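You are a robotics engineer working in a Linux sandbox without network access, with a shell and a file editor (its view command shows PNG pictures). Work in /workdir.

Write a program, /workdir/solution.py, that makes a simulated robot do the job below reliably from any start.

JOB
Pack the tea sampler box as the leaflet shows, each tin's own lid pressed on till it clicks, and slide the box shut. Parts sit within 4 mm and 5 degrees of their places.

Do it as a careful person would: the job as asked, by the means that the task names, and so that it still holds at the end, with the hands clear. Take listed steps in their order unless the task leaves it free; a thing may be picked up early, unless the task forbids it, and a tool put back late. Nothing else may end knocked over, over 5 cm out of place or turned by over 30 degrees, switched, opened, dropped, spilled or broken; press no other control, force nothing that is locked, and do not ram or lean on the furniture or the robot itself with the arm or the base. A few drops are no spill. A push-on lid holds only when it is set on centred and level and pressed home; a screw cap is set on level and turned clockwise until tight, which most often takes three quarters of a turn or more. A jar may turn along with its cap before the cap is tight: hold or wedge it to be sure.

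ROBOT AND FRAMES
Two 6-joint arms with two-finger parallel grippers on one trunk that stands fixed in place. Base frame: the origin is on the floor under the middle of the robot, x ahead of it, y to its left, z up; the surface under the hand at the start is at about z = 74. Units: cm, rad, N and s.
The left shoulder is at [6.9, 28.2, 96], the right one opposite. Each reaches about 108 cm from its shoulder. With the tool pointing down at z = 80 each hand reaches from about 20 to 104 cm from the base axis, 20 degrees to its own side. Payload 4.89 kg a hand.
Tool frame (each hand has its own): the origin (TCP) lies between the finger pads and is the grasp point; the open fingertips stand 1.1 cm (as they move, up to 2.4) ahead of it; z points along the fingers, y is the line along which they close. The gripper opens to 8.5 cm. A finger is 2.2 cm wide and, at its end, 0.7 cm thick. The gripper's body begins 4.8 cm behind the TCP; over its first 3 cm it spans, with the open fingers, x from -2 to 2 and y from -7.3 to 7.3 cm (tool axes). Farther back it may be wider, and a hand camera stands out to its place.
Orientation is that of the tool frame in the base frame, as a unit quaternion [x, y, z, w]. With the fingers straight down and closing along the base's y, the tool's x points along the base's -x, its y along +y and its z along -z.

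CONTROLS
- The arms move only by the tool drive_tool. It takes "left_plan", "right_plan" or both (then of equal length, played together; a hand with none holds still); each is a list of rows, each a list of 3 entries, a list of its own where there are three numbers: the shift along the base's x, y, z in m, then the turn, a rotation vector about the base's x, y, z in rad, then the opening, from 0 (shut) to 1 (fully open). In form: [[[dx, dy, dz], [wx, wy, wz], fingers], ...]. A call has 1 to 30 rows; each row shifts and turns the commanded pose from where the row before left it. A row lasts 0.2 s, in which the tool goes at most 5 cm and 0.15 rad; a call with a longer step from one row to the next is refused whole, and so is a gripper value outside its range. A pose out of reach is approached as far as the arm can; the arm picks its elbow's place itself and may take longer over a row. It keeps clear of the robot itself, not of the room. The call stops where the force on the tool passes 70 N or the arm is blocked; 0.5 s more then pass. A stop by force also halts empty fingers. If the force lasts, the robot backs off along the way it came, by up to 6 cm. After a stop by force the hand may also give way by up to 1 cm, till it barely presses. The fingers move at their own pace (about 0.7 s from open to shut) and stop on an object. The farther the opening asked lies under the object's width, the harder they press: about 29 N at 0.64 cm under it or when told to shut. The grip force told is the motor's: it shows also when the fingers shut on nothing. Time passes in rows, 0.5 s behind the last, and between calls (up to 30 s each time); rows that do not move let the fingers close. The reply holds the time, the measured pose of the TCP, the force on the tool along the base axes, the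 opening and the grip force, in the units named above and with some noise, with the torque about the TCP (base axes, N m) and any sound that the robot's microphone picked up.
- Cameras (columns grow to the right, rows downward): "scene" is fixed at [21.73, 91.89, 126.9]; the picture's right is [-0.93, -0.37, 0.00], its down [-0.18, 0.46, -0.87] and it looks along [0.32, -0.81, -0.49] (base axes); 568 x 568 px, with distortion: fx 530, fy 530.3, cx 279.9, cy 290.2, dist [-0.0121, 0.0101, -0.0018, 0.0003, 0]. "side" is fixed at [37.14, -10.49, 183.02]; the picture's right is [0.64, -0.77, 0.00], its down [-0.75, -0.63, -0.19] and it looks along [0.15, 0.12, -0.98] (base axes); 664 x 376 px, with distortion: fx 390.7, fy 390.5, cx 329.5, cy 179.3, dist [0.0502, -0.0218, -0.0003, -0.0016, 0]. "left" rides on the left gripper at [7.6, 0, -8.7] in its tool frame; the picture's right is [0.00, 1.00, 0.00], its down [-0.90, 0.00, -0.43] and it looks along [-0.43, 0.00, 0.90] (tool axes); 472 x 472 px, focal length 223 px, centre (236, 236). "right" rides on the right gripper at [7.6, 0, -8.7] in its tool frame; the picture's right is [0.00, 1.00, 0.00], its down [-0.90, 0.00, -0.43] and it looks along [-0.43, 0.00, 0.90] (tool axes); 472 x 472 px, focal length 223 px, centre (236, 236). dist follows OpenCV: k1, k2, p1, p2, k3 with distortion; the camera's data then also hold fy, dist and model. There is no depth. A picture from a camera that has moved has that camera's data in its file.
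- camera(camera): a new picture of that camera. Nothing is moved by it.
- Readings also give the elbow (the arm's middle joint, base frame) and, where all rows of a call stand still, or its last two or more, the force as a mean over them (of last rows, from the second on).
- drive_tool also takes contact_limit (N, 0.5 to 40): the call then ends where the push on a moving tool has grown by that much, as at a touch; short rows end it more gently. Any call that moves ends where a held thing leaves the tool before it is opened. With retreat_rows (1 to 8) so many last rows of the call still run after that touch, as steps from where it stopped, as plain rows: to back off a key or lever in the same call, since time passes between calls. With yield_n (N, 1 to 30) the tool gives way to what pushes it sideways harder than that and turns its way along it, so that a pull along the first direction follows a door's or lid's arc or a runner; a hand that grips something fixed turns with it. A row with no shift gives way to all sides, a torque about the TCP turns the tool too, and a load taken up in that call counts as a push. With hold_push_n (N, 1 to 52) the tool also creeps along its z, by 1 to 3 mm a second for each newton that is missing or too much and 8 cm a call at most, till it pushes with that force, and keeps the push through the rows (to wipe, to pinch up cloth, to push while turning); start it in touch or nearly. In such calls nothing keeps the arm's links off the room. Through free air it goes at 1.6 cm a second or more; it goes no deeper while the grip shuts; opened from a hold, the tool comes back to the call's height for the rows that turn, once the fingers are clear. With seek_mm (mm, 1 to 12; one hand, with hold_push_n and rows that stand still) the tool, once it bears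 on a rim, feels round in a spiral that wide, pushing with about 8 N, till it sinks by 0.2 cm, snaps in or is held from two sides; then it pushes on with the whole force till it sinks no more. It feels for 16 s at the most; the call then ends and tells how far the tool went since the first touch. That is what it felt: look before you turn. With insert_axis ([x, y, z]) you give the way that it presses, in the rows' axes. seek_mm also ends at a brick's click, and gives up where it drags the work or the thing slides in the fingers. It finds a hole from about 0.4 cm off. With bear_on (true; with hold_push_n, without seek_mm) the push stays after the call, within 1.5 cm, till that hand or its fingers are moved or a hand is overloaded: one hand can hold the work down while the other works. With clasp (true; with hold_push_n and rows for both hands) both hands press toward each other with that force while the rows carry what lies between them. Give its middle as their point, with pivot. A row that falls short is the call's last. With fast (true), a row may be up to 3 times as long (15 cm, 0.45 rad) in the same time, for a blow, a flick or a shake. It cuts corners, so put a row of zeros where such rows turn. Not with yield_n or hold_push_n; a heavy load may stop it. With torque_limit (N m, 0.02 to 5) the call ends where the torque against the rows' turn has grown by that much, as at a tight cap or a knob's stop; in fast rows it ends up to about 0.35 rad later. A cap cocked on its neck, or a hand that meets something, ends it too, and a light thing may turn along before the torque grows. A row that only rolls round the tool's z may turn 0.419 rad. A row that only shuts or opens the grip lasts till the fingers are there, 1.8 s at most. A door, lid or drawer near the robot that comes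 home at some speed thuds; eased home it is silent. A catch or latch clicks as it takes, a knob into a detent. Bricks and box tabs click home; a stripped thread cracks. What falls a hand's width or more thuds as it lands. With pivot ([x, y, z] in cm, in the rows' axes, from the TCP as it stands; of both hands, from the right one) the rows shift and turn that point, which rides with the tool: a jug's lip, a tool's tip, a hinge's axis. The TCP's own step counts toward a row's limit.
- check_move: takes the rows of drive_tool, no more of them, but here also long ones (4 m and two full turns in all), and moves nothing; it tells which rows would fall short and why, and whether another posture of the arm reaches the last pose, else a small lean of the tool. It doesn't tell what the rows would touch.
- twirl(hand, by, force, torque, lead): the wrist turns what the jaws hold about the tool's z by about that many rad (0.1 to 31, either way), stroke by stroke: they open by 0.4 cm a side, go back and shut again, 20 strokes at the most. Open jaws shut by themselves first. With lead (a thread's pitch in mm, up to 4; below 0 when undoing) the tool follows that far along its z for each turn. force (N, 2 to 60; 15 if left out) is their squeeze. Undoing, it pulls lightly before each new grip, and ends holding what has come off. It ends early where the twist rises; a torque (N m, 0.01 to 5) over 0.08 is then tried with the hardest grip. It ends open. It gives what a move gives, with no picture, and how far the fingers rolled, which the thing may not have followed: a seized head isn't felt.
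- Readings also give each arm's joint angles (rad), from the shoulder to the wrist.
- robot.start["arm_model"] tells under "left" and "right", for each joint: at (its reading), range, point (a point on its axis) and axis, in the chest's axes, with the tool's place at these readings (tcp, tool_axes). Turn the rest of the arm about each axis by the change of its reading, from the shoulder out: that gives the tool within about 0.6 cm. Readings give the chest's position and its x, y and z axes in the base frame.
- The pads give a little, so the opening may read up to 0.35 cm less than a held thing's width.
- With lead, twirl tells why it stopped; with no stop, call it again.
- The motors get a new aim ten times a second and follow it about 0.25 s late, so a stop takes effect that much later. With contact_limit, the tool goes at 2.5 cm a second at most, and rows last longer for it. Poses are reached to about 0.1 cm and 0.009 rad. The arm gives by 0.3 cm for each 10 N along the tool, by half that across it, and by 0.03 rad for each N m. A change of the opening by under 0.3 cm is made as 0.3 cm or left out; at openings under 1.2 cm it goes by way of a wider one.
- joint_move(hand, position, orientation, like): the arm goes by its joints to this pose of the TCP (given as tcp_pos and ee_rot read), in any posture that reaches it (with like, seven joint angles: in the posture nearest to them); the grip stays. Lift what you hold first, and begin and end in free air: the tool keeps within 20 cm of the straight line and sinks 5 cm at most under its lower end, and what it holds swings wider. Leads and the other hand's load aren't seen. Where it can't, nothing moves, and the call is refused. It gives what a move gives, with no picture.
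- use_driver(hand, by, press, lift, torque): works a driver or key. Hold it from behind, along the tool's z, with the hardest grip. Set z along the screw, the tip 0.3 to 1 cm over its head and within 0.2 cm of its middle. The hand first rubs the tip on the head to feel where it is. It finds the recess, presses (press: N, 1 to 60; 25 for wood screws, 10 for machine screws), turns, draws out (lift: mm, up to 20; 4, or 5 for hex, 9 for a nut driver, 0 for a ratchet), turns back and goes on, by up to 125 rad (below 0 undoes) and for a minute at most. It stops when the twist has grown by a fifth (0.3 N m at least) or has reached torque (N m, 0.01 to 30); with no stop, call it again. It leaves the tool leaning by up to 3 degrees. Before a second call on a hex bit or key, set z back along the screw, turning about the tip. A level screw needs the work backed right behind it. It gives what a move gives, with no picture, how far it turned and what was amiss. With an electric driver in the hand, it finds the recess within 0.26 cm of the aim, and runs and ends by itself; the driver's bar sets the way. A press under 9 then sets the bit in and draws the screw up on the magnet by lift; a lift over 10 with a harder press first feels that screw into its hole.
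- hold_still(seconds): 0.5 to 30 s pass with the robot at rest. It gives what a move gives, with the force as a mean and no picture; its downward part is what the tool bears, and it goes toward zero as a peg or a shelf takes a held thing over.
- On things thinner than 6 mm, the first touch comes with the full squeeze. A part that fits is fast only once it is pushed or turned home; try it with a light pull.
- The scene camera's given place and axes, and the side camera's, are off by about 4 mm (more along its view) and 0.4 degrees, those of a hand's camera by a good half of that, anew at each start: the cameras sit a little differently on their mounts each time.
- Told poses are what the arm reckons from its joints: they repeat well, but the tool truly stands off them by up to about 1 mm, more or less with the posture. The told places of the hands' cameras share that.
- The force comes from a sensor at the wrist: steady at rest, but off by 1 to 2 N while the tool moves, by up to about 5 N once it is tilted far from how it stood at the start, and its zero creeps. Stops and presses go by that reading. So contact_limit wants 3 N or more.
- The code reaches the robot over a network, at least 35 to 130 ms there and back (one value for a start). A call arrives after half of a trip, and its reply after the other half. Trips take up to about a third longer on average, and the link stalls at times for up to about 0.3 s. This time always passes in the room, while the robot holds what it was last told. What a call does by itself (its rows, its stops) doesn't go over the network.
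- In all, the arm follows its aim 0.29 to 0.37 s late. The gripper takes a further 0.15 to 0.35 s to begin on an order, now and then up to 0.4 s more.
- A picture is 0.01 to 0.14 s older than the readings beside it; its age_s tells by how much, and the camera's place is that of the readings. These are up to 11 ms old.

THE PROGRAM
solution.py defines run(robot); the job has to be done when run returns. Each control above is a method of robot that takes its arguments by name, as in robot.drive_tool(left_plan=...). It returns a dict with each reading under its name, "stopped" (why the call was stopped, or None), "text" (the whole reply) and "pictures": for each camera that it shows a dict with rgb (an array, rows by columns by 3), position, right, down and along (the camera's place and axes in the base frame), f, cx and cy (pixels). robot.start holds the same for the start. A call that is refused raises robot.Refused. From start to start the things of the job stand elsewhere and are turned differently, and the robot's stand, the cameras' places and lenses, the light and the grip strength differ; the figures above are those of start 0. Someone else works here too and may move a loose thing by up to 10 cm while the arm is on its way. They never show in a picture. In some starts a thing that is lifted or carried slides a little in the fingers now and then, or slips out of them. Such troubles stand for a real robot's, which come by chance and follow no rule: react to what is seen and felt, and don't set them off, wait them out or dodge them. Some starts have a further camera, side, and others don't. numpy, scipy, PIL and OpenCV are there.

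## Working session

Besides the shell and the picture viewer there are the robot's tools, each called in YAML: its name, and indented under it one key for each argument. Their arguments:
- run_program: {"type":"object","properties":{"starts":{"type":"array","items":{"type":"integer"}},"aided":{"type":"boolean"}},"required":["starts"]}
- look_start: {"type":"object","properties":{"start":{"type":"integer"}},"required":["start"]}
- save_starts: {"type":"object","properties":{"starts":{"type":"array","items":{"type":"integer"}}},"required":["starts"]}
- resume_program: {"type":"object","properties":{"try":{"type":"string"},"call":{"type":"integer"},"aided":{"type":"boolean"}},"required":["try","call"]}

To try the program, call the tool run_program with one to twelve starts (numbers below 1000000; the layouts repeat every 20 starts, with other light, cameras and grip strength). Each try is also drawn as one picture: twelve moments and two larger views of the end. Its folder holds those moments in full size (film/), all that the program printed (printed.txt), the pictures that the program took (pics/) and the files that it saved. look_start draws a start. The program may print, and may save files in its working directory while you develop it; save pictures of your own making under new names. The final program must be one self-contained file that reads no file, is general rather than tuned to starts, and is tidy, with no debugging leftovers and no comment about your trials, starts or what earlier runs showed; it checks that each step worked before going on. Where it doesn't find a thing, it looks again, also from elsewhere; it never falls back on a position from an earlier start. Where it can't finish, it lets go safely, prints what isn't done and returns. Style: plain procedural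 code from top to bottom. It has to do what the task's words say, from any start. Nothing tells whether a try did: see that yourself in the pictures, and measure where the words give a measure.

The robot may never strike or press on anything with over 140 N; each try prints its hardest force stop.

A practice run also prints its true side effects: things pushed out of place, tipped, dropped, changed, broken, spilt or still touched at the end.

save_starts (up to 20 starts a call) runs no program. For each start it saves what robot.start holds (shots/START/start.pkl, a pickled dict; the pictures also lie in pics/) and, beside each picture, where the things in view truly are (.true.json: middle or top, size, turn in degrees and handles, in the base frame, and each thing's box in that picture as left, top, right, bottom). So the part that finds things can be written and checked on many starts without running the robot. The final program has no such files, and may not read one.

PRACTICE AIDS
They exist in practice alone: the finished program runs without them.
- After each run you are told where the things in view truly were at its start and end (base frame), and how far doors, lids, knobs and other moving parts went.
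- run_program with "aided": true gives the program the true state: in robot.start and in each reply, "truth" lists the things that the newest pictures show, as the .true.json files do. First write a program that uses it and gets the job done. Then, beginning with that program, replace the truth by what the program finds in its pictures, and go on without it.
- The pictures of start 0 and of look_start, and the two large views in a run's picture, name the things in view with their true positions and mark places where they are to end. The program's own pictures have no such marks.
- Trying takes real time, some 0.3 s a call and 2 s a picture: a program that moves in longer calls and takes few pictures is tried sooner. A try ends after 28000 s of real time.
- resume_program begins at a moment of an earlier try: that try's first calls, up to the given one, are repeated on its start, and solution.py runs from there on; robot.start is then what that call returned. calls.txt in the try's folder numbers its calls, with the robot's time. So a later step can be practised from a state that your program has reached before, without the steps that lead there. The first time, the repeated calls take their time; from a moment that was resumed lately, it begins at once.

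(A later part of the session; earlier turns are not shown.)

```bash
cd /workdir && for s in 0 3 4 2; do echo "== $s"; grep -v "fingers\|limit': 5.0.*  $" runs/011_start$s/printed.txt | awk '/TROUBLE|None|left the tool|survey/ {print prev2; print prev; print; n=2; next} n>0 {print; n--} {prev2=prev; prev=$0}' | cut -c1-170; done; grep -h "fit \(TIN\|CAP\|SHORT\|LONG\)" runs/011_*/printed.txt | awk '{print $3,$4,$5,$6,$7,$8,$9,$10,$11}' | sort | pr -3 -t -w 170
```

```text
== 0


#0 t=0 survey []
  box [62.8   6.63 74.  ] -89.2 {'long divider': [57.0, -24.0], 'first short divider': [53.0, -24.0], 'second short divider': [49.0, -24.0], 'third short divider': [45.0,
#26 t=27 calibrate ['left']
  #76 spot ['right', 'first short divider'] 1.00 [-0.04  0.03  0.01  0.    0.   -0.09]
  #84 r {'contact_limit': 8.0} box[ 32.41 -10.09   7.13] F[ 1.1 -0.6 -0.9] w0.4  
  #85 r {} box[31.68 -9.9  14.98] F[ 0.5 -0.3 -0.7] w0.0 stopped in row 5 (right hand): the held thing left the tool 
  #76 spot ['right', 'first short divider'] 1.00 [-0.04  0.03  0.01  0.    0.   -0.09]
  #84 r {'contact_limit': 8.0} box[ 32.41 -10.09   7.13] F[ 1.1 -0.6 -0.9] w0.4  
TROUBLE the right hand was stopped: stopped in row 5 (right hand): the held thing left the tool; the commanded pose is now the measured one
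#87 t=124 fit_short_divider ['second short divider', 0.5]
  #89 spot ['right', 'second short divider'] 1.00 [-0.04  0.02  0.01  0.    0.   -0.  ]
  #89 spot ['right', 'second short divider'] 1.00 [-0.04  0.02  0.01  0.    0.   -0.  ]
  #94 r {'contact_limit': 8.0} box[ 32.23 -14.07   7.12] F[ 1.1 -0.6 -0.7] w0.4  
  #95 r {} box[ 4.34 -3.33 14.94] F[ 0.9 -0.2 -0.9] w0.0 stopped in row 16 (right hand): the held thing left the tool 
  #89 spot ['right', 'second short divider'] 1.00 [-0.04  0.02  0.01  0.    0.   -0.  ]
  #94 r {'contact_limit': 8.0} box[ 32.23 -14.07   7.12] F[ 1.1 -0.6 -0.7] w0.4  
TROUBLE the right hand was stopped: stopped in row 16 (right hand): the held thing left the tool; the commanded pose is now the measured one
#97 t=138 fit_short_divider ['third short divider', 6.3]
  #99 spot ['right', 'third short divider'] 1.00 [-0.03  0.04  0.01  0.    0.    0.04]
#137 t=201 pack_tin ['blue pea']
  #139 spot ['left', 'blue pea tin'] 1.00 [-0.04  0.26 -0.    0.    0.   -0.  ]
  #147 l {} box[-15.66  10.9   15.01] F[ 0.1 -0.4  0. ] w3.67 stopped in row 6 (left hand): the held thing left the tool 
#137 t=201 pack_tin ['blue pea']
  #139 spot ['left', 'blue pea tin'] 1.00 [-0.04  0.26 -0.    0.    0.   -0.  ]
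TROUBLE the left hand was stopped: stopped in row 6 (left hand): the held thing left the tool; the commanded pose is now the measured one
#149 t=216 pack_tin ['mint']
  #151 spot ['left', 'mint tin'] 1.00 [-0.2   0.03 -0.    0.    0.   -0.  ]
  #375 spot ['right', 'sliding lid'] 0.94 [-0.07 -0.01  0.01  0.    0.    0.03]
  #383 fit FILLED_BOX 0.00 [0. 0. 0. 0. 0. 0.]
TROUBLE the box is not where it was
calls 388 clock 591.0
                                                                                                                                                                          
== 3


#0 t=0 survey []
  box [55.65 -9.6  74.  ] -87.7 {'long divider': [50.0, -42.0], 'first short divider': [46.0, -41.0], 'second short divider': [42.0, -39.0], 'third short divider': [39.0,
#26 t=28 calibrate ['left']
#213 t=341 pack_tin ['cacao']
  #215 spot ['left', 'cacao tin'] 1.00 [ 0.39  0.15 -0.    0.    0.    0.  ]
  #223 l {} box[-3.01  2.92 15.06] F[ 1.3  0.3 -0.3] w3.57 stopped in row 12 (left hand): the held thing left the tool 
#213 t=341 pack_tin ['cacao']
  #215 spot ['left', 'cacao tin'] 1.00 [ 0.39  0.15 -0.    0.    0.    0.  ]
TROUBLE the left hand was stopped: stopped in row 12 (left hand): the held thing left the tool; the commanded pose is now the measured one
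#225 t=358 pack_cap ['rooibos']
  #227 spot ['left', 'rooibos cap'] 0.67 [-0.04  0.06 -0.    0.    0.    0.  ]
  #389 spot ['right', 'sliding lid'] 1.00 [-0.04  0.12 -0.02  0.    0.   -0.01]
  #397 fit FILLED_BOX 0.00 [-0. -0.  0.  0.  0.  0.]
TROUBLE the box is not where it was
calls 402 clock 647.1
                                                                                                                                                                          
== 4


#0 t=0 survey []
  box [63.54 -4.19 74.  ] 83.8 {'long divider': [52.0, -39.0], 'first short divider': [49.0, -37.0], 'second short divider': [45.0, -35.0], 'third short divider': [42.0, 
#26 t=28 calibrate ['left']
  #297 fit TIN 0.97 [-0.24 -0.02  0.    0.    0.    0.  ]
  #302 l {'contact_limit': 4.0} box[-2.43  3.09  7.52] F[ 0.  -0.6  1.3] w4.76 stopped in row 4 (left hand): TOUCH 
TROUBLE the left hand cannot reach its goal
#315 t=474 pack_cap ['fennel']
  #317 spot ['left', 'fennel cap'] 0.65 [ 0.06  0.3  -0.03  0.    0.    0.  ]
  #408 spot ['left', 'sliding lid'] 0.97 [ 0.01 -0.03 -0.03  0.    0.    0.22]
  #419 fit FILLED_BOX 0.00 [0. 0. 0. 0. 0. 0.]
TROUBLE the box is not where it was
calls 424 clock 651.5
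                                                                                                                                                                          
== 2


#0 t=0 survey []
  box [62.12 -3.05 74.  ] -91.1 {'long divider': [53.0, -33.0], 'first short divider': [49.0, -33.0], 'second short divider': [45.0, -32.0], 'third short divider': [41.0,
#26 t=27 calibrate ['left']
  #318 l {'contact_limit': 4.0} box[-2.41  3.06  7.31] F[ 0.4 -0.1  2. ] w0.0 stopped in row 3 (left hand): TOUCH 
#319 t=475 pack_cap ['fennel']
  #321 spot ['left', 'fennel cap'] 0.54 None
  #318 l {'contact_limit': 4.0} box[-2.41  3.06  7.31] F[ 0.4 -0.1  2. ] w0.0 stopped in row 3 (left hand): TOUCH 
#319 t=475 pack_cap ['fennel']
#322 t=479 survey []
  box [61.78 -2.93 74.11] -91.9 {'fennel cap': [54.0, 14.0], 'hibiscus cap': [38.0, 25.0], 'cacao cap': [52.0, 47.0], 'scoop': [64.0, -22.0], 'sliding lid': [46.0, -7.0]}
  #350 spot ['left', 'fennel cap'] 0.60 [0.09 0.1  0.   0.   0.   0.  ]
  #370 l {'contact_limit': 4.0} box[-2.33 -2.91  7.21] F[-0.1 -0.4  1.6] w0.0 stopped in row 3 (left hand): TOUCH 
#371 t=546 pack_cap ['hibiscus']
  #373 spot ['left', 'hibiscus cap'] 0.58 None
  #370 l {'contact_limit': 4.0} box[-2.33 -2.91  7.21] F[-0.1 -0.4  1.6] w0.0 stopped in row 3 (left hand): TOUCH 
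#371 t=546 pack_cap ['hibiscus']
#374 t=550 survey []
  box [61.8  -2.94 74.11] -91.9 {'hibiscus cap': [38.0, 25.0], 'cacao cap': [52.0, 47.0], 'scoop': [64.0, -22.0], 'sliding lid': [46.0, -7.0]}
  #402 spot ['left', 'hibiscus cap'] 0.76 [ 0.28 -0.19  0.    0.    0.    0.  ]
CAP 0.85 [ 0.01 -0. -0.04 -0.2 -0.04 0.			 SHORT 0.92 [-0.18 -0.01 0.26 -0.15 0.52 0. ]		  TIN 0.94 [0.05 0.06 0. 0. 0. 0. ]
CAP 0.88 [ 0.03 -0.01 -0.09 -0.18 -0.05 -0.		 SHORT 0.96 [ 0.01 0.01 0.14 -0.2 0.16 -0.		  TIN 0.96 [ 0.01 -0. 0.06 -0.03 -0.4 -0.
CAP 0.88 [ 0.04 -0. -0.08 0.02 0. -0.			 SHORT 1.00 [ 0.02 -0.01 -0.07 -0.01 -0.32 0.01]	  TIN 0.96 [-0.03 0.02 0.11 0.26 -0.55 -0. ]
CAP 0.91 [ 0.02 -0.01 -0. -0.04 -0.06 0.		 SHORT 1.00 [ 0.03 -0.01 -0.02 0.03 0.57 0.		  TIN 0.96 [-0.15 0. 0.06 -0.21 -0.36 -0. ]
CAP 0.92 [ 0.01 -0. -0.08 -0.13 0.1 -0.			 SHORT 1.00 [ 0.03 0. -0.02 -0.02 0.65 0.		  TIN 0.97 [ 0. -0.01 0. 0. 0. 0.
CAP 0.92 [ 0.01 -0.01 -0.12 0.07 -0.14 0.		 SHORT 1.00 [-0.01 -0.02 0.13 -0.25 0.35 -0. ]		  TIN 0.97 [ 0.02 -0.01 0.07 -0.15 -0.54 -0.
CAP 0.92 [ 0.03 0.01 -0.04 0.07 -0.08 -0.		 SHORT 1.00 [-0.01 0.01 0.13 -0.36 0.27 -0. ]		  TIN 0.97 [ 0.09 -0.03 0. 0. 0. -0.
CAP 0.92 [ 0.04 0. -0.05 0.35 0.04 -0.			 SHORT 1.00 [-0.08 0. 0.27 -0.11 0.74 -0. ]		  TIN 0.97 [-0.01 0.12 0. 0. 0. 0. ]
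CAP 0.92 [ 0.11 -0. -0.12 -0.23 0.02 0.			 SHORT 1.00 [-0.2 0.01 0.21 -0.23 0.28 -0. ]		  TIN 0.97 [-0.03 -0.04 0. 0. 0. 0. ]
CAP 0.93 [ 0.07 -0. -0.07 0.12 0.13 -0.			 SHORT 1.00 [-0.23 0.02 0.23 -0.07 0.28 -0. ]		  TIN 0.97 [-0.04 -0.01 0.02 -0.11 -0.47 -0. ]
CAP 0.93 [ 0.16 0.01 -0.11 0.1 -0.1 -0.			 TIN 0.24 [ 0.02 -0.05 0. 0. 0. 0.			  TIN 0.97 [-0.04 0.04 0. 0. 0. -0. ]
CAP 0.94 [-0.03 0.01 -0. 0.31 -0.35 0. ]		 TIN 0.33 [-0.34 0.31 0. 0. 0. -0. ]			  TIN 0.97 [-0.07 -0.03 0. 0. 0. 0. ]
CAP 0.96 [ 0.01 -0.01 -0.06 0.04 -0.21 -0.		 TIN 0.82 [ 0.02 0.02 0. 0. 0. -0.			  TIN 0.97 [-0.11 0. 0.15 -0.12 0.07 0. ]
CAP 0.96 [ 0.05 -0. -0.09 0.16 0.08 -0.			 TIN 0.88 [ 0.01 -0.02 0. 0. 0. -0.			  TIN 0.97 [-0.13 -0.02 0.14 -0.11 0.36 0. ]
CAP 0.96 [ 0.1 0. -0.13 0.19 -0.01 0.			 TIN 0.88 [-0.13 -0.09 0. 0. 0. 0. ]			  TIN 0.97 [-0.24 -0.02 0. 0. 0. 0. ]
CAP 0.96 [-0.09 -0.01 -0.07 -0.07 0.42 0. ]		 TIN 0.90 [-0.02 0.01 0.09 0.06 -0.56 0. ]		  TIN 0.97 [0.11 0.17 0. 0. 0. 0. ]
CAP 0.97 [ 0.03 -0.01 -0.04 0.26 -0.2 0.		 TIN 0.90 [-0.03 0.01 0.09 0.06 -0.47 0. ]		  TIN 1.00 [ 0.01 0. 0.07 0.07 0.6 -0.
CAP 1.00 [ 0.01 0. -0.02 -0.29 -0.19 0.			 TIN 0.90 [-0.07 -0.02 0.07 -0.34 -0.43 -0. ]		  TIN 1.00 [ 0.06 -0. 0.1 0.09 0.43 0.
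CAP 1.00 [ 0.03 -0. -0.06 -0.32 -0.1 -0.		 TIN 0.91 [ 0.02 -0.02 0.1 -0.34 -0.7 -0.		  TIN 1.00 [-0. 0.01 -0. 0.22 0.23 0. ]
CAP 1.00 [ 0.03 0.01 -0.07 0.14 0.18 -0.		 TIN 0.91 [-0.12 -0. 0.19 -0.13 0.01 -0. ]		  TIN 1.00 [-0.02 -0.06 0. 0. 0. 0. ]
CAP 1.00 [-0.05 0.01 -0.11 0.01 0.23 -0. ]		 TIN 0.93 [ 0.08 0.03 0. 0. 0. -0.			  TIN 1.00 [-0.02 0. 0.13 -0.27 -0.61 -0. ]
CAP 1.00 [-0.06 0.01 -0.05 0.22 0.51 -0. ]		 TIN 0.93 [-0.01 0.01 0.03 -0.13 -0.54 -0. ]		  TIN 1.00 [-0.02 0.04 0. 0. 0. 0. ]
CAP 1.00 [-0.11 0. -0.13 0.3 0.35 -0. ]			 TIN 0.93 [-0.13 -0.05 0. 0. 0. 0. ]			  TIN 1.00 [-0.05 -0.03 0.12 -0.27 -0.36 -0. ]
CAP 1.00 [-0.14 -0.01 -0.08 -0.04 0.04 -0. ]		 TIN 0.93 [-0.16 -0. 0.1 -0.13 -0.49 -0. ]		  TIN 1.00 [-0.09 -0.04 0.04 -0.29 -0.31 -0. ]
LONG 0.90 [ 0.1 -0.06 -0.03 -0.47 -0.36 0.01]		 TIN 0.94 [ 0.01 -0. 0. 0. 0. 0.			  TIN 1.00 [-0.09 0. -0.18 0.01 -0.31 -0. ]
LONG 0.90 [-0.05 -0.01 -0.06 0.07 0.1 0. ]		 TIN 0.94 [-0.03 -0.01 0. 0. 0. -0. ]			  TIN 1.00 [-0.1 -0.06 0. 0. 0. 0. ]
LONG 0.94 [ 0.02 0.04 -0.04 0.46 -0.79 0.06]		 TIN 0.94 [-0.06 -0.03 0. 0. 0. -0. ]			  TIN 1.00 [-0.13 -0.11 0. 0. 0. 0. ]
LONG 0.96 [-0.12 -0.01 -0.04 -0.44 -0.31 -0.03]		 TIN 0.94 [-0.15 0.02 0. 0. 0. 0. ]			  TIN 1.00 [0.07 0.04 0.06 0.34 0.61 0. ]
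```

```bash
cd /workdir && ls && cat build.sh && wc -l src/*.py dev/*.py
```

```text
__pycache__
ba.py
build.sh
dev
geo.py
lib0.py
m1.py
m2.py
m3.py
m4.py
m5.py
m6.py
mont.py
pics
runs
shots
solution.py
src
start0
summ.py
t1.py
t10.py
t2.py
t3.py
t4.py
t5.py
t6.py
t7.py
t8.py
t9.py
t_cal.py
t_cal2.py
v
#!/bin/bash
# build.sh [dev [state.pkl 'python lines']]
cd /workdir; cat src/*.py > solution.py
if [ "$1" = dev ]; then cat dev/trace.py >> solution.py; fi
if [ -n "$2" ]; then python3 - "$2" "$3" >> solution.py <<'PY'
import sys,base64,zlib,re,textwrap
b=base64.b64encode(zlib.compress(open(sys.argv[1],'rb').read())).decode()
print(f"def resumed(robot):\n    job = restore(robot, '{b}', {re.findall(r'state_([0-9]+)',sys.argv[1])[0]})\n"+textwrap.indent(sys.argv[2],'    '))
PY
fi
python3 -m py_compile solution.py
   42 src/a_head.py
  171 src/b_geom.py
  147 src/c_arm.py
  149 src/d_vision.py
  169 src/e_search.py
  207 src/f_steps.py
   30 src/g_run.py
   48 dev/off.py
   18 dev/show.py
   67 dev/trace.py
 1048 total
```

```bash
cd /workdir && cat src/a_head.py src/b_geom.py src/c_arm.py
```

```text
"""Packs the tea sampler box in the leaflet's order: dividers, tins, their lids, scoop, sliding lid.

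Lengths are in cm, angles in degrees, poses are 4 x 4 matrices. The right hand fits the wooden parts and the left
hand the tins and their lids ("caps"). Everything is located by matching the parts' edges in the hand cameras.
"""
from types import SimpleNamespace

import cv2
import numpy as np
from scipy.ndimage import gaussian_filter, maximum_filter
from scipy.optimize import linear_sum_assignment
from scipy.spatial.transform import Rotation

HANDS = ("left", "right")
ARM_FOOT = {"left": (6.0, 42.0), "right": (6.0, -42.0)}
FULL_OPENING = 8.53
TRAVEL = 15.0
MOUNT_SPREAD = [0.3, 0.3, 0.4, 0.004, 0.004, 0.004]

# The box's frame lies on the table under its middle; x points to the end where the lid slides in.
FLOOR, LEDGE, RIM = 0.6, 5.2, 6.2
INNER_X, INNER_Y = 10.9, 5.6
LONG_SEAT = -1.7
SHORT_SEATS = (-5.3, 0.5, 6.3)
CELLS = {"rooibos": (-8.2, 2.9), "blue pea": (-8.2, -2.9), "mint": (-2.4, 2.9), "fennel": (-2.4, -2.9),
         "hibiscus": (3.4, 2.9), "cacao": (3.4, -2.9)}
DIVIDER_HEIGHT, LONG_HALF, SHORT_HALF = 3.6, 9.15, 5.55
TIN_HEIGHT, CAP_HEIGHT = 3.9, 1.2

# Colours as log(red / green) and log(blue / green), with the table as grey. A tin is known by its tea.
COLOURS = {"rooibos tin": (0.48, -0.21), "blue pea tin": (-0.03, 0.12), "mint tin": (-0.09, -0.34),
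           "fennel tin": (0.03, -0.34), "hibiscus tin": (0.42, 0.13), "cacao tin": (0.21, -0.09),
           "rooibos cap": (0.55, -0.92), "blue pea cap": (-0.5, 0.54), "mint cap": (-0.48, -0.4),
           "fennel cap": (0.14, -1.27), "hibiscus cap": (0.95, -0.05), "cacao cap": (0.33, -0.24)}
DIVIDERS = ("long divider", "first short divider", "second short divider", "third short divider")
WORK_AREA = (24, 100, -54, 64)


class Trouble(Exception):
    """A step that did not work."""


# ---------------------------------------------------------------- geometry

def frame(x=0.0, y=0.0, z=0.0, yaw=0.0, pitch=0.0, roll=0.0):
    pose = np.eye(4)
    pose[:3, :3] = Rotation.from_euler("ZYX", [yaw, pitch, roll], degrees=True).as_matrix()
    pose[:3, 3] = x, y, z
    return pose


def nudge(step):
    """The pose for a shift and a rotation vector (rad)."""
    pose = np.eye(4)
    pose[:3, :3] = cv2.Rodrigues(np.asarray(step[3:6], float))[0]
    pose[:3, 3] = step[:3]
    return pose


def inverse(pose):
    return np.linalg.inv(pose)


def apply(pose, points):
    return np.asarray(points, float) @ pose[:3, :3].T + pose[:3, 3]


def raised(pose, height):
    return frame(z=height) @ pose


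def wrap(angle):
    return (angle + 180.0) % 360.0 - 180.0


def yaw_of(pose):
    return np.degrees(np.arctan2(pose[1, 0], pose[0, 0]))


def tilt_of(pose):
    return np.degrees(np.arccos(np.clip(pose[2, 2], -1, 1)))


def apart(a, b):
    return np.linalg.norm(a[:2, 3] - b[:2, 3])


DOWN = frame(pitch=180.0)


def tool_at(x, y, z, yaw=0.0):
    """The tool pointing down; its camera looks towards yaw."""
    return frame(x, y, z, yaw) @ DOWN


def heading(tool):
    return yaw_of(tool @ DOWN)


def tip_length(width):
    """How far the fingertips stand ahead of the TCP at this opening."""
    return float(np.interp(width, [0.0, 1.5, 3.0, 4.85, 6.5, FULL_OPENING], [2.40, 2.43, 2.36, 2.14, 1.77, 1.1]))


# ---------------------------------------------------------------- shapes: edges to look for, blocks that hide them

def line(a, b, count):
    """Edges are rows of a point, a direction and a flag that is set where the left side has to be the darker one."""
    a, b = np.array(a, float), np.array(b, float)
    points = a + np.outer((np.arange(count) + 0.5) / count, b - a)
    return np.hstack([points, np.tile([*(b - a) / np.linalg.norm(b - a), 0], (count, 1))])


def circle(radius, z, count, x=0.0, y=0.0, dark_inside=False):
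    cos, sin = np.cos(np.arange(count) * 2 * np.pi / count), np.sin(np.arange(count) * 2 * np.pi / count)
    return np.stack(np.broadcast_arrays(x + radius * cos, y + radius * sin, z, -sin, cos, 0.0, dark_inside), 1)


def mirrored(*edges):
    """The edges and their mirror images in y."""
    edges = np.vstack(edges)
    return np.vstack([edges, edges * [1, -1, 1, 1, -1, 1, 0]])


def polygon(corners, z):
    return np.vstack([line((*a, z), (*b, z), max(1, int(2 * np.hypot(b[0] - a[0], b[1] - a[1]))))
                      for a, b in zip(corners, corners[1:] + corners[:1])])


def rectangle(x0, x1, half, z, cut=0.2):
    side = [(x0, half - cut), (x0 + cut, half), (x1 - cut, half), (x1, half - cut)]
    return polygon(side + [(x, -y) for x, y in side[::-1]], z)


def shifted(thing, x, y, z):
    return shape([thing.edges + [x, y, z, 0, 0, 0, 0]], thing.blocks + [x, x, y, y, z, z])


def shape(edges, blocks=(), outline=False):
    """With outline, only edges that are seen against what lies behind the thing count."""
    return SimpleNamespace(edges=np.vstack(edges), blocks=np.array(blocks, float).reshape(-1, 6), outline=outline)


def box_shape(spots):
    edges = [mirrored(line((-11.5, 6.38, RIM), (11.5, 6.38, RIM), 44), line((-11.1, 5.6, RIM), (10.7, 5.6, RIM), 30),
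                      line((11.68, 6.38, 0.5), (11.68, 6.38, 6), 8), line((-11.68, 6.38, 0.5), (-11.68, 6.38, 6), 8)),
             line((-11.68, -6.2, RIM), (-11.68, 6.2, RIM), 30), line((-11.3, -5.4, RIM), (-11.3, 5.4, RIM), 12),
             line((11.68, -5.8, 5.18), (11.68, 5.8, 5.18), 30), line((10.9, -5.4, 5.18), (10.9, 5.4, 5.18), 18)]
    edges += [circle(2.1, 0.67, 28, *CELLS[name]) for name in spots]
    blocks = [(-11.7, 11.7, 5.6, 6.4, 0, RIM), (-11.7, 11.7, -6.4, -5.6, 0, RIM),
              (10.9, 11.7, -6.4, 6.4, 0, LEDGE), (-11.7, -10.9, -6.4, 6.4, 0, LEDGE), (-11.7, -11.3, -6.4, 6.4, 0, RIM)]
    return shape(edges, blocks)


def divider_shape(half, slots=()):
    """The frame lies at the middle of the lower edge."""
    top = DIVIDER_HEIGHT
    ends = [-half] + [slot + side for slot in slots for side in (-0.25, 0.25)] + [half]
    edges = [line((x, -0.13, top), (x, 0.13, top), 4) for x in ends]
    edges += [line((x, -0.13, 0), (x, 0.13, 0), 2) for x in (-half, half)]
    edges += [mirrored(line((a + 0.1, 0.2, top), (b - 0.1, 0.2, top), int(2 * (b - a))))
              for a, b in zip(ends[::2], ends[1::2])]
    edges += [mirrored(line((x, 0.2, 0.3), (x, 0.2, top - 0.3), 5)) for x in (-half, half)]
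    return shape(edges, [(-half, half, -0.2, 0.2, 0, top)])


def rack_shape(count):
    """So many dividers in their rack; the frame lies on the table under the long one."""
    parts = [shifted(SHORT if k else LONG, 0, -4.0 * k, FLOOR) for k in range(4 - count, 4)]
    return shape([part.edges for part in parts], np.vstack([part.blocks for part in parts]))


def round_blocks(radius, low, high):
    return [(-x, x, -y, y, low, high) for x, y in circle(radius, 0, 24)[1:6, :2]]


def gripper_blocks(width):
    inner, outer, tip = width / 2 - 0.25, width / 2 + 1.5, tip_length(width)
    return np.array([(-1.25, 1.25, inner, outer, -4, tip + 0.1), (-1.25, 1.25, -outer, -inner, -4, tip + 0.1),
                     (-2.0, 2.0, inner - 1, 8, -9, tip - 3.6), (-2.0, 2.0, -8, 1 - inner, -9, tip - 3.6),
                     (-4.0, 2.6, -8, 8, -9, -4.6)])


def hand_points(width):
    """Corners of the fingers, the gripper's body, its camera and the wrist."""
    y, tip = width / 2, tip_length(width)
    corners = [(1.1, y, tip), (1.1, y + 0.65, tip), (0.0, y + 0.65, tip), (0.73, y + 1.3, tip - 0.65),
               (0.0, y + 1.3, tip - 0.65), (0.73, y + 1.3, tip - 3), (1.8, y + 2.2, tip - 4.4), (2.0, 7.3, -4.8),
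               (2.0, 7.3, -7.8), (4.0, 4.0, -14.0), (6.0, 0.0, -22.0), (0.0, 6.0, -22.0)]
    points = [(a * x, b * y, z) for x, y, z in corners for a in (1, -1) for b in (1, -1)]
    return np.array(points + [(x, y, z) for x, z in ((7.0, -6.5), (11.0, -9.0)) for y in (-3, 3)])


EMPTY_BOX, FILLED_BOX = box_shape([name for name in CELLS if name != "cacao"]), box_shape([])
LONG = divider_shape(LONG_HALF, [seat - LONG_SEAT for seat in SHORT_SEATS])
SHORT = divider_shape(SHORT_HALF)
TIN = shape([circle(1.93, TIN_HEIGHT, 40, dark_inside=True)], round_blocks(2.3, 0, 3.0) + round_blocks(1.9, 3.0, 3.85))
CAP = shape([circle(2.42, 1.12, 40), circle(2.42, 0.0, 40)], round_blocks(2.42, 0, 1.12), outline=True)
SCOOP = shape([rectangle(0.3, 4.8, 1.3, 1.8, 0.6), rectangle(0.7, 4.45, 1.0, 1.8, 0.4),
               mirrored(line((-4.6, 0.7, 1.7), (0.1, 0.7, 1.7), 10), line((-4.6, 0.7, 0.7), (0.1, 0.7, 0.7), 10)),
               line((-4.8, -0.5, 1.7), (-4.8, 0.5, 1.7), 3), line((-4.8, -0.5, 0.7), (-4.8, 0.5, 0.7), 3)],
              [(-4.8, 0.3, -0.7, 0.7, 0.7, 1.7), (0.6, 4.5, 1.0, 1.3, 0, 1.8), (0.6, 4.5, -1.3, -1.0, 0, 1.8)])
SLIDER = shape([rectangle(-11.5, 11.5, 5.9, z) for z in (0.0, 0.4)] + [rectangle(-10.4, 6.0, 5.0, z) for z in (0.0, 0.4)]
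               + [rectangle(10.2, 11.5, 5.3, 1.75)],
               [(-11.5, 11.5, 5.0, 5.9, 0, 0.4), (-11.5, 11.5, -5.9, -5.0, 0, 0.4), (-11.5, -10.4, -5.9, 5.9, 0, 0.4),
                (6.0, 11.5, -5.9, 5.9, 0, 0.4), (10.2, 11.5, -5.3, 5.3, 0, 1.75)], outline=True)
LEAFLET = shape([line((0.2, -20.8, 0.25), (0.2, 20.8, 0.25), 60), mirrored(line((0, 20.9, 0.1), (11.5, 20.9, 16.4), 30))],
                [(0.7 * z + 0.5, 22, -20.7, 20.7, z, z + 1) for z in range(28)])
OPEN_PADS = shape([mirrored(line((1.1, 4.22, 0.70), (1.1, 4.80, 0.70), 5), line((0.8, 4.11, 0.69), (-0.5, 4.11, 0.69), 6),
                            line((-0.78, 4.11, 0.2), (-0.78, 4.11, -2.4), 10), line((1.1, 4.4, 0.3), (1.1, 4.4, -2.5), 8),
                            line((1.1, 4.91, 0.5), (1.1, 4.91, -0.1), 3))])


# ---------------------------------------------------------------- moving

def tool_pose(job, hand):
    pose = frame(*job.now[hand + "_tcp_pos"])
    pose[:3, :3] = Rotation.from_quat(job.now[hand + "_ee_rot"]).as_matrix()
    return pose


def opening(job, hand):
    return job.now[hand + "_gripper_width"]


def wrist_angle(hand, tool):
    """The tool's turn against its arm; the wrist allows about 170 degrees either way."""
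    x, y = tool[:2, 3] - ARM_FOOT[hand]
    return wrap(heading(tool) - np.degrees(np.arctan2(y, x)))


def between(hand, a, b, share):
    """A pose on the straight way from a to b, turning the way round that the wrist can."""
    turn = wrap(heading(b) - heading(a))
    turn += 360.0 * round((wrist_angle(hand, b) - wrist_angle(hand, a) - turn) / 360.0)
    lean = Rotation.from_matrix((frame(yaw=-turn) @ b)[:3, :3] @ a[:3, :3].T).as_rotvec()
    pose = frame(yaw=turn * share) @ nudge(np.r_[0, 0, 0, lean * share]) @ a
    pose[:3, 3] = a[:3, 3] + share * (b[:3, 3] - a[:3, 3])
    return pose


def difference(a, b):
    """The shift (cm) and the turn (rad) from pose a to pose b, along the base's axes."""
    return b[:3, 3] - a[:3, 3], Rotation.from_matrix(b[:3, :3] @ a[:3, :3].T).as_rotvec()


def stretch(hand, a, b, step):
    """Poses, one a row, from a to b; long ways begin and end slowly."""
    turn = 8 * np.linalg.norm(difference(a, between(hand, a, b, 1 / 8))[1])
    count = max(1, int(np.ceil(max(np.linalg.norm(b[:3, 3] - a[:3, 3]) / step, turn / 0.14))))
    speeds = [0.5] + [1.0] * (count - 1) + [0.5] if count > 2 and step > 1 else [1.0] * count
    return [between(hand, a, b, share) for share in np.cumsum(speeds) / sum(speeds)]


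def play(job, plans, **options):
    """Drives the hands through their lists of poses. Returns why it stopped, or None."""
    count = max(len(poses) for poses in plans.values())
    plans = {hand: [job.aim[hand]] + poses + poses[-1:] * (count - len(poses)) for hand, poses in plans.items()}
    for first in range(0, count, 30):
        parts = {hand: poses[first:first + 31] for hand, poses in plans.items()}
        rows = {hand + "_plan": [[(shift / 100).tolist(), turn.tolist(), job.fingers[hand] / FULL_OPENING]
                                 for shift, turn in map(difference, poses, poses[1:])] for hand, poses in parts.items()}
        job.now = job.robot.drive_tool(**rows, **options)
        job.sounds += sounds_in(job.now)
        for hand, poses in parts.items():
            job.aim[hand] = halted_aim(poses, tool_pose(job, hand)) if job.now["stopped"] else poses[-1]
        if job.now["stopped"]:
            return job.now["stopped"]
    return None


def sounds_in(reply):
    return [text for text in reply["text"].lower().splitlines() if "sound" in text or "heard" in text]


def halted_aim(poses, reached):
    """Where on its rows the commanded pose was left by a stop."""
    fine = [a @ nudge(share * twist(a, b)) for a, b in zip(poses, poses[1:]) for share in np.linspace(0, 1, 21)]
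    gaps = [np.linalg.norm(np.concatenate(difference(pose, reached)) * [1, 1, 1, 5, 5, 5]) for pose in fine]
    return fine[int(np.argmin(gaps))] if min(gaps) < 0.3 else reached


def twist(a, b):
    step = inverse(a) @ b
    return np.r_[step[:3, 3], Rotation.from_matrix(step[:3, :3]).as_rotvec()]


def route(job, hand, goals, step):
    poses = [job.aim[hand]]
    for goal in goals:
        if not np.allclose(goal, poses[-1]):
            poses += stretch(hand, poses[-1], goal, step)
    return poses[1:] or poses


def move(job, hand, *goals, step=4.0):
    """Through free air; the hand has to arrive."""
    for _ in range(3):
        stopped = play(job, {hand: route(job, hand, goals, step)})
        if stopped:
            raise Trouble(f"the {hand} hand was stopped: {stopped}")
        shift, turn = difference(tool_pose(job, hand), goals[-1])
        if np.linalg.norm(shift) < 0.3 and np.linalg.norm(turn) < 0.02:
            return
        play(job, {hand: [job.aim[hand]] * 2})
        job.aim[hand], goals = tool_pose(job, hand), goals[-1:]
    raise Trouble(f"the {hand} hand cannot reach its goal")


def settle(job, hand, goal, within=0.035):
    """Ends a move in free air by taking out what the joints' dead band leaves."""
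    move(job, hand, goal, step=2.0)
    for _ in range(4):
        shift = goal[:3, 3] - tool_pose(job, hand)[:3, 3]
        if np.linalg.norm(shift[:2]) < within:
            break
        play(job, {hand: [frame(*(0.6 * shift)) @ job.aim[hand]]})
        job.aim[hand] = frame(*(-0.3 * shift)) @ job.aim[hand]


def feel(job, hand, *goals, limit=4.0, step=0.4):
    """Moves gently. Returns True if something was touched on the way."""
    return play(job, {hand: route(job, hand, goals, step)}, contact_limit=limit) is not None


def set_fingers(job, hand, width):
    job.fingers[hand] = float(np.clip(width, 0.0, FULL_OPENING))
    play(job, {hand: [job.aim[hand]] * 3})
    return opening(job, hand)


def force(job, hand):
    """The mean force on the resting tool."""
    play(job, {hand: [job.aim[hand]] * 2})
    return np.array(job.now.get(hand + "_mean force", job.now[hand + "_ft_force"]))


def gap(points, pose, thing):
    """The least distance from the points to a thing; below zero if one is inside it."""
    points = apply(inverse(pose), points)[:, None]
    outside = np.maximum(thing.blocks[None, :, 0::2] - points, points - thing.blocks[None, :, 1::2])
    return (np.linalg.norm(np.maximum(outside, 0), axis=2) + np.minimum(outside.max(2), 0)).min()


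def travel(job, hand, goal, load=np.zeros((0, 3)), step=4.0):
    """Up, across above the things on the table and clear of the leaflet, and down. Load: points of what is held."""
    points = np.vstack([hand_points(job.fingers[hand]), load])
    for height in job.table[hand] + TRAVEL + np.arange(0, 20, 3):
        start, end = (raised(pose, max(0.0, height - pose[2, 3])) for pose in (job.aim[hand], goal))
        swept = np.vstack([apply(between(hand, start, end, share), points) for share in np.linspace(0, 1, 15)])
        if job.leaflet is None or gap(swept, job.leaflet, LEAFLET) > 2.5:
            break
    move(job, hand, start, end, goal, step=step)


def park(job, hand):
    side = 1 if hand == "left" else -1
    travel(job, hand, tool_at(36.0, side * 48.0, job.table[hand] + 32.0))
```

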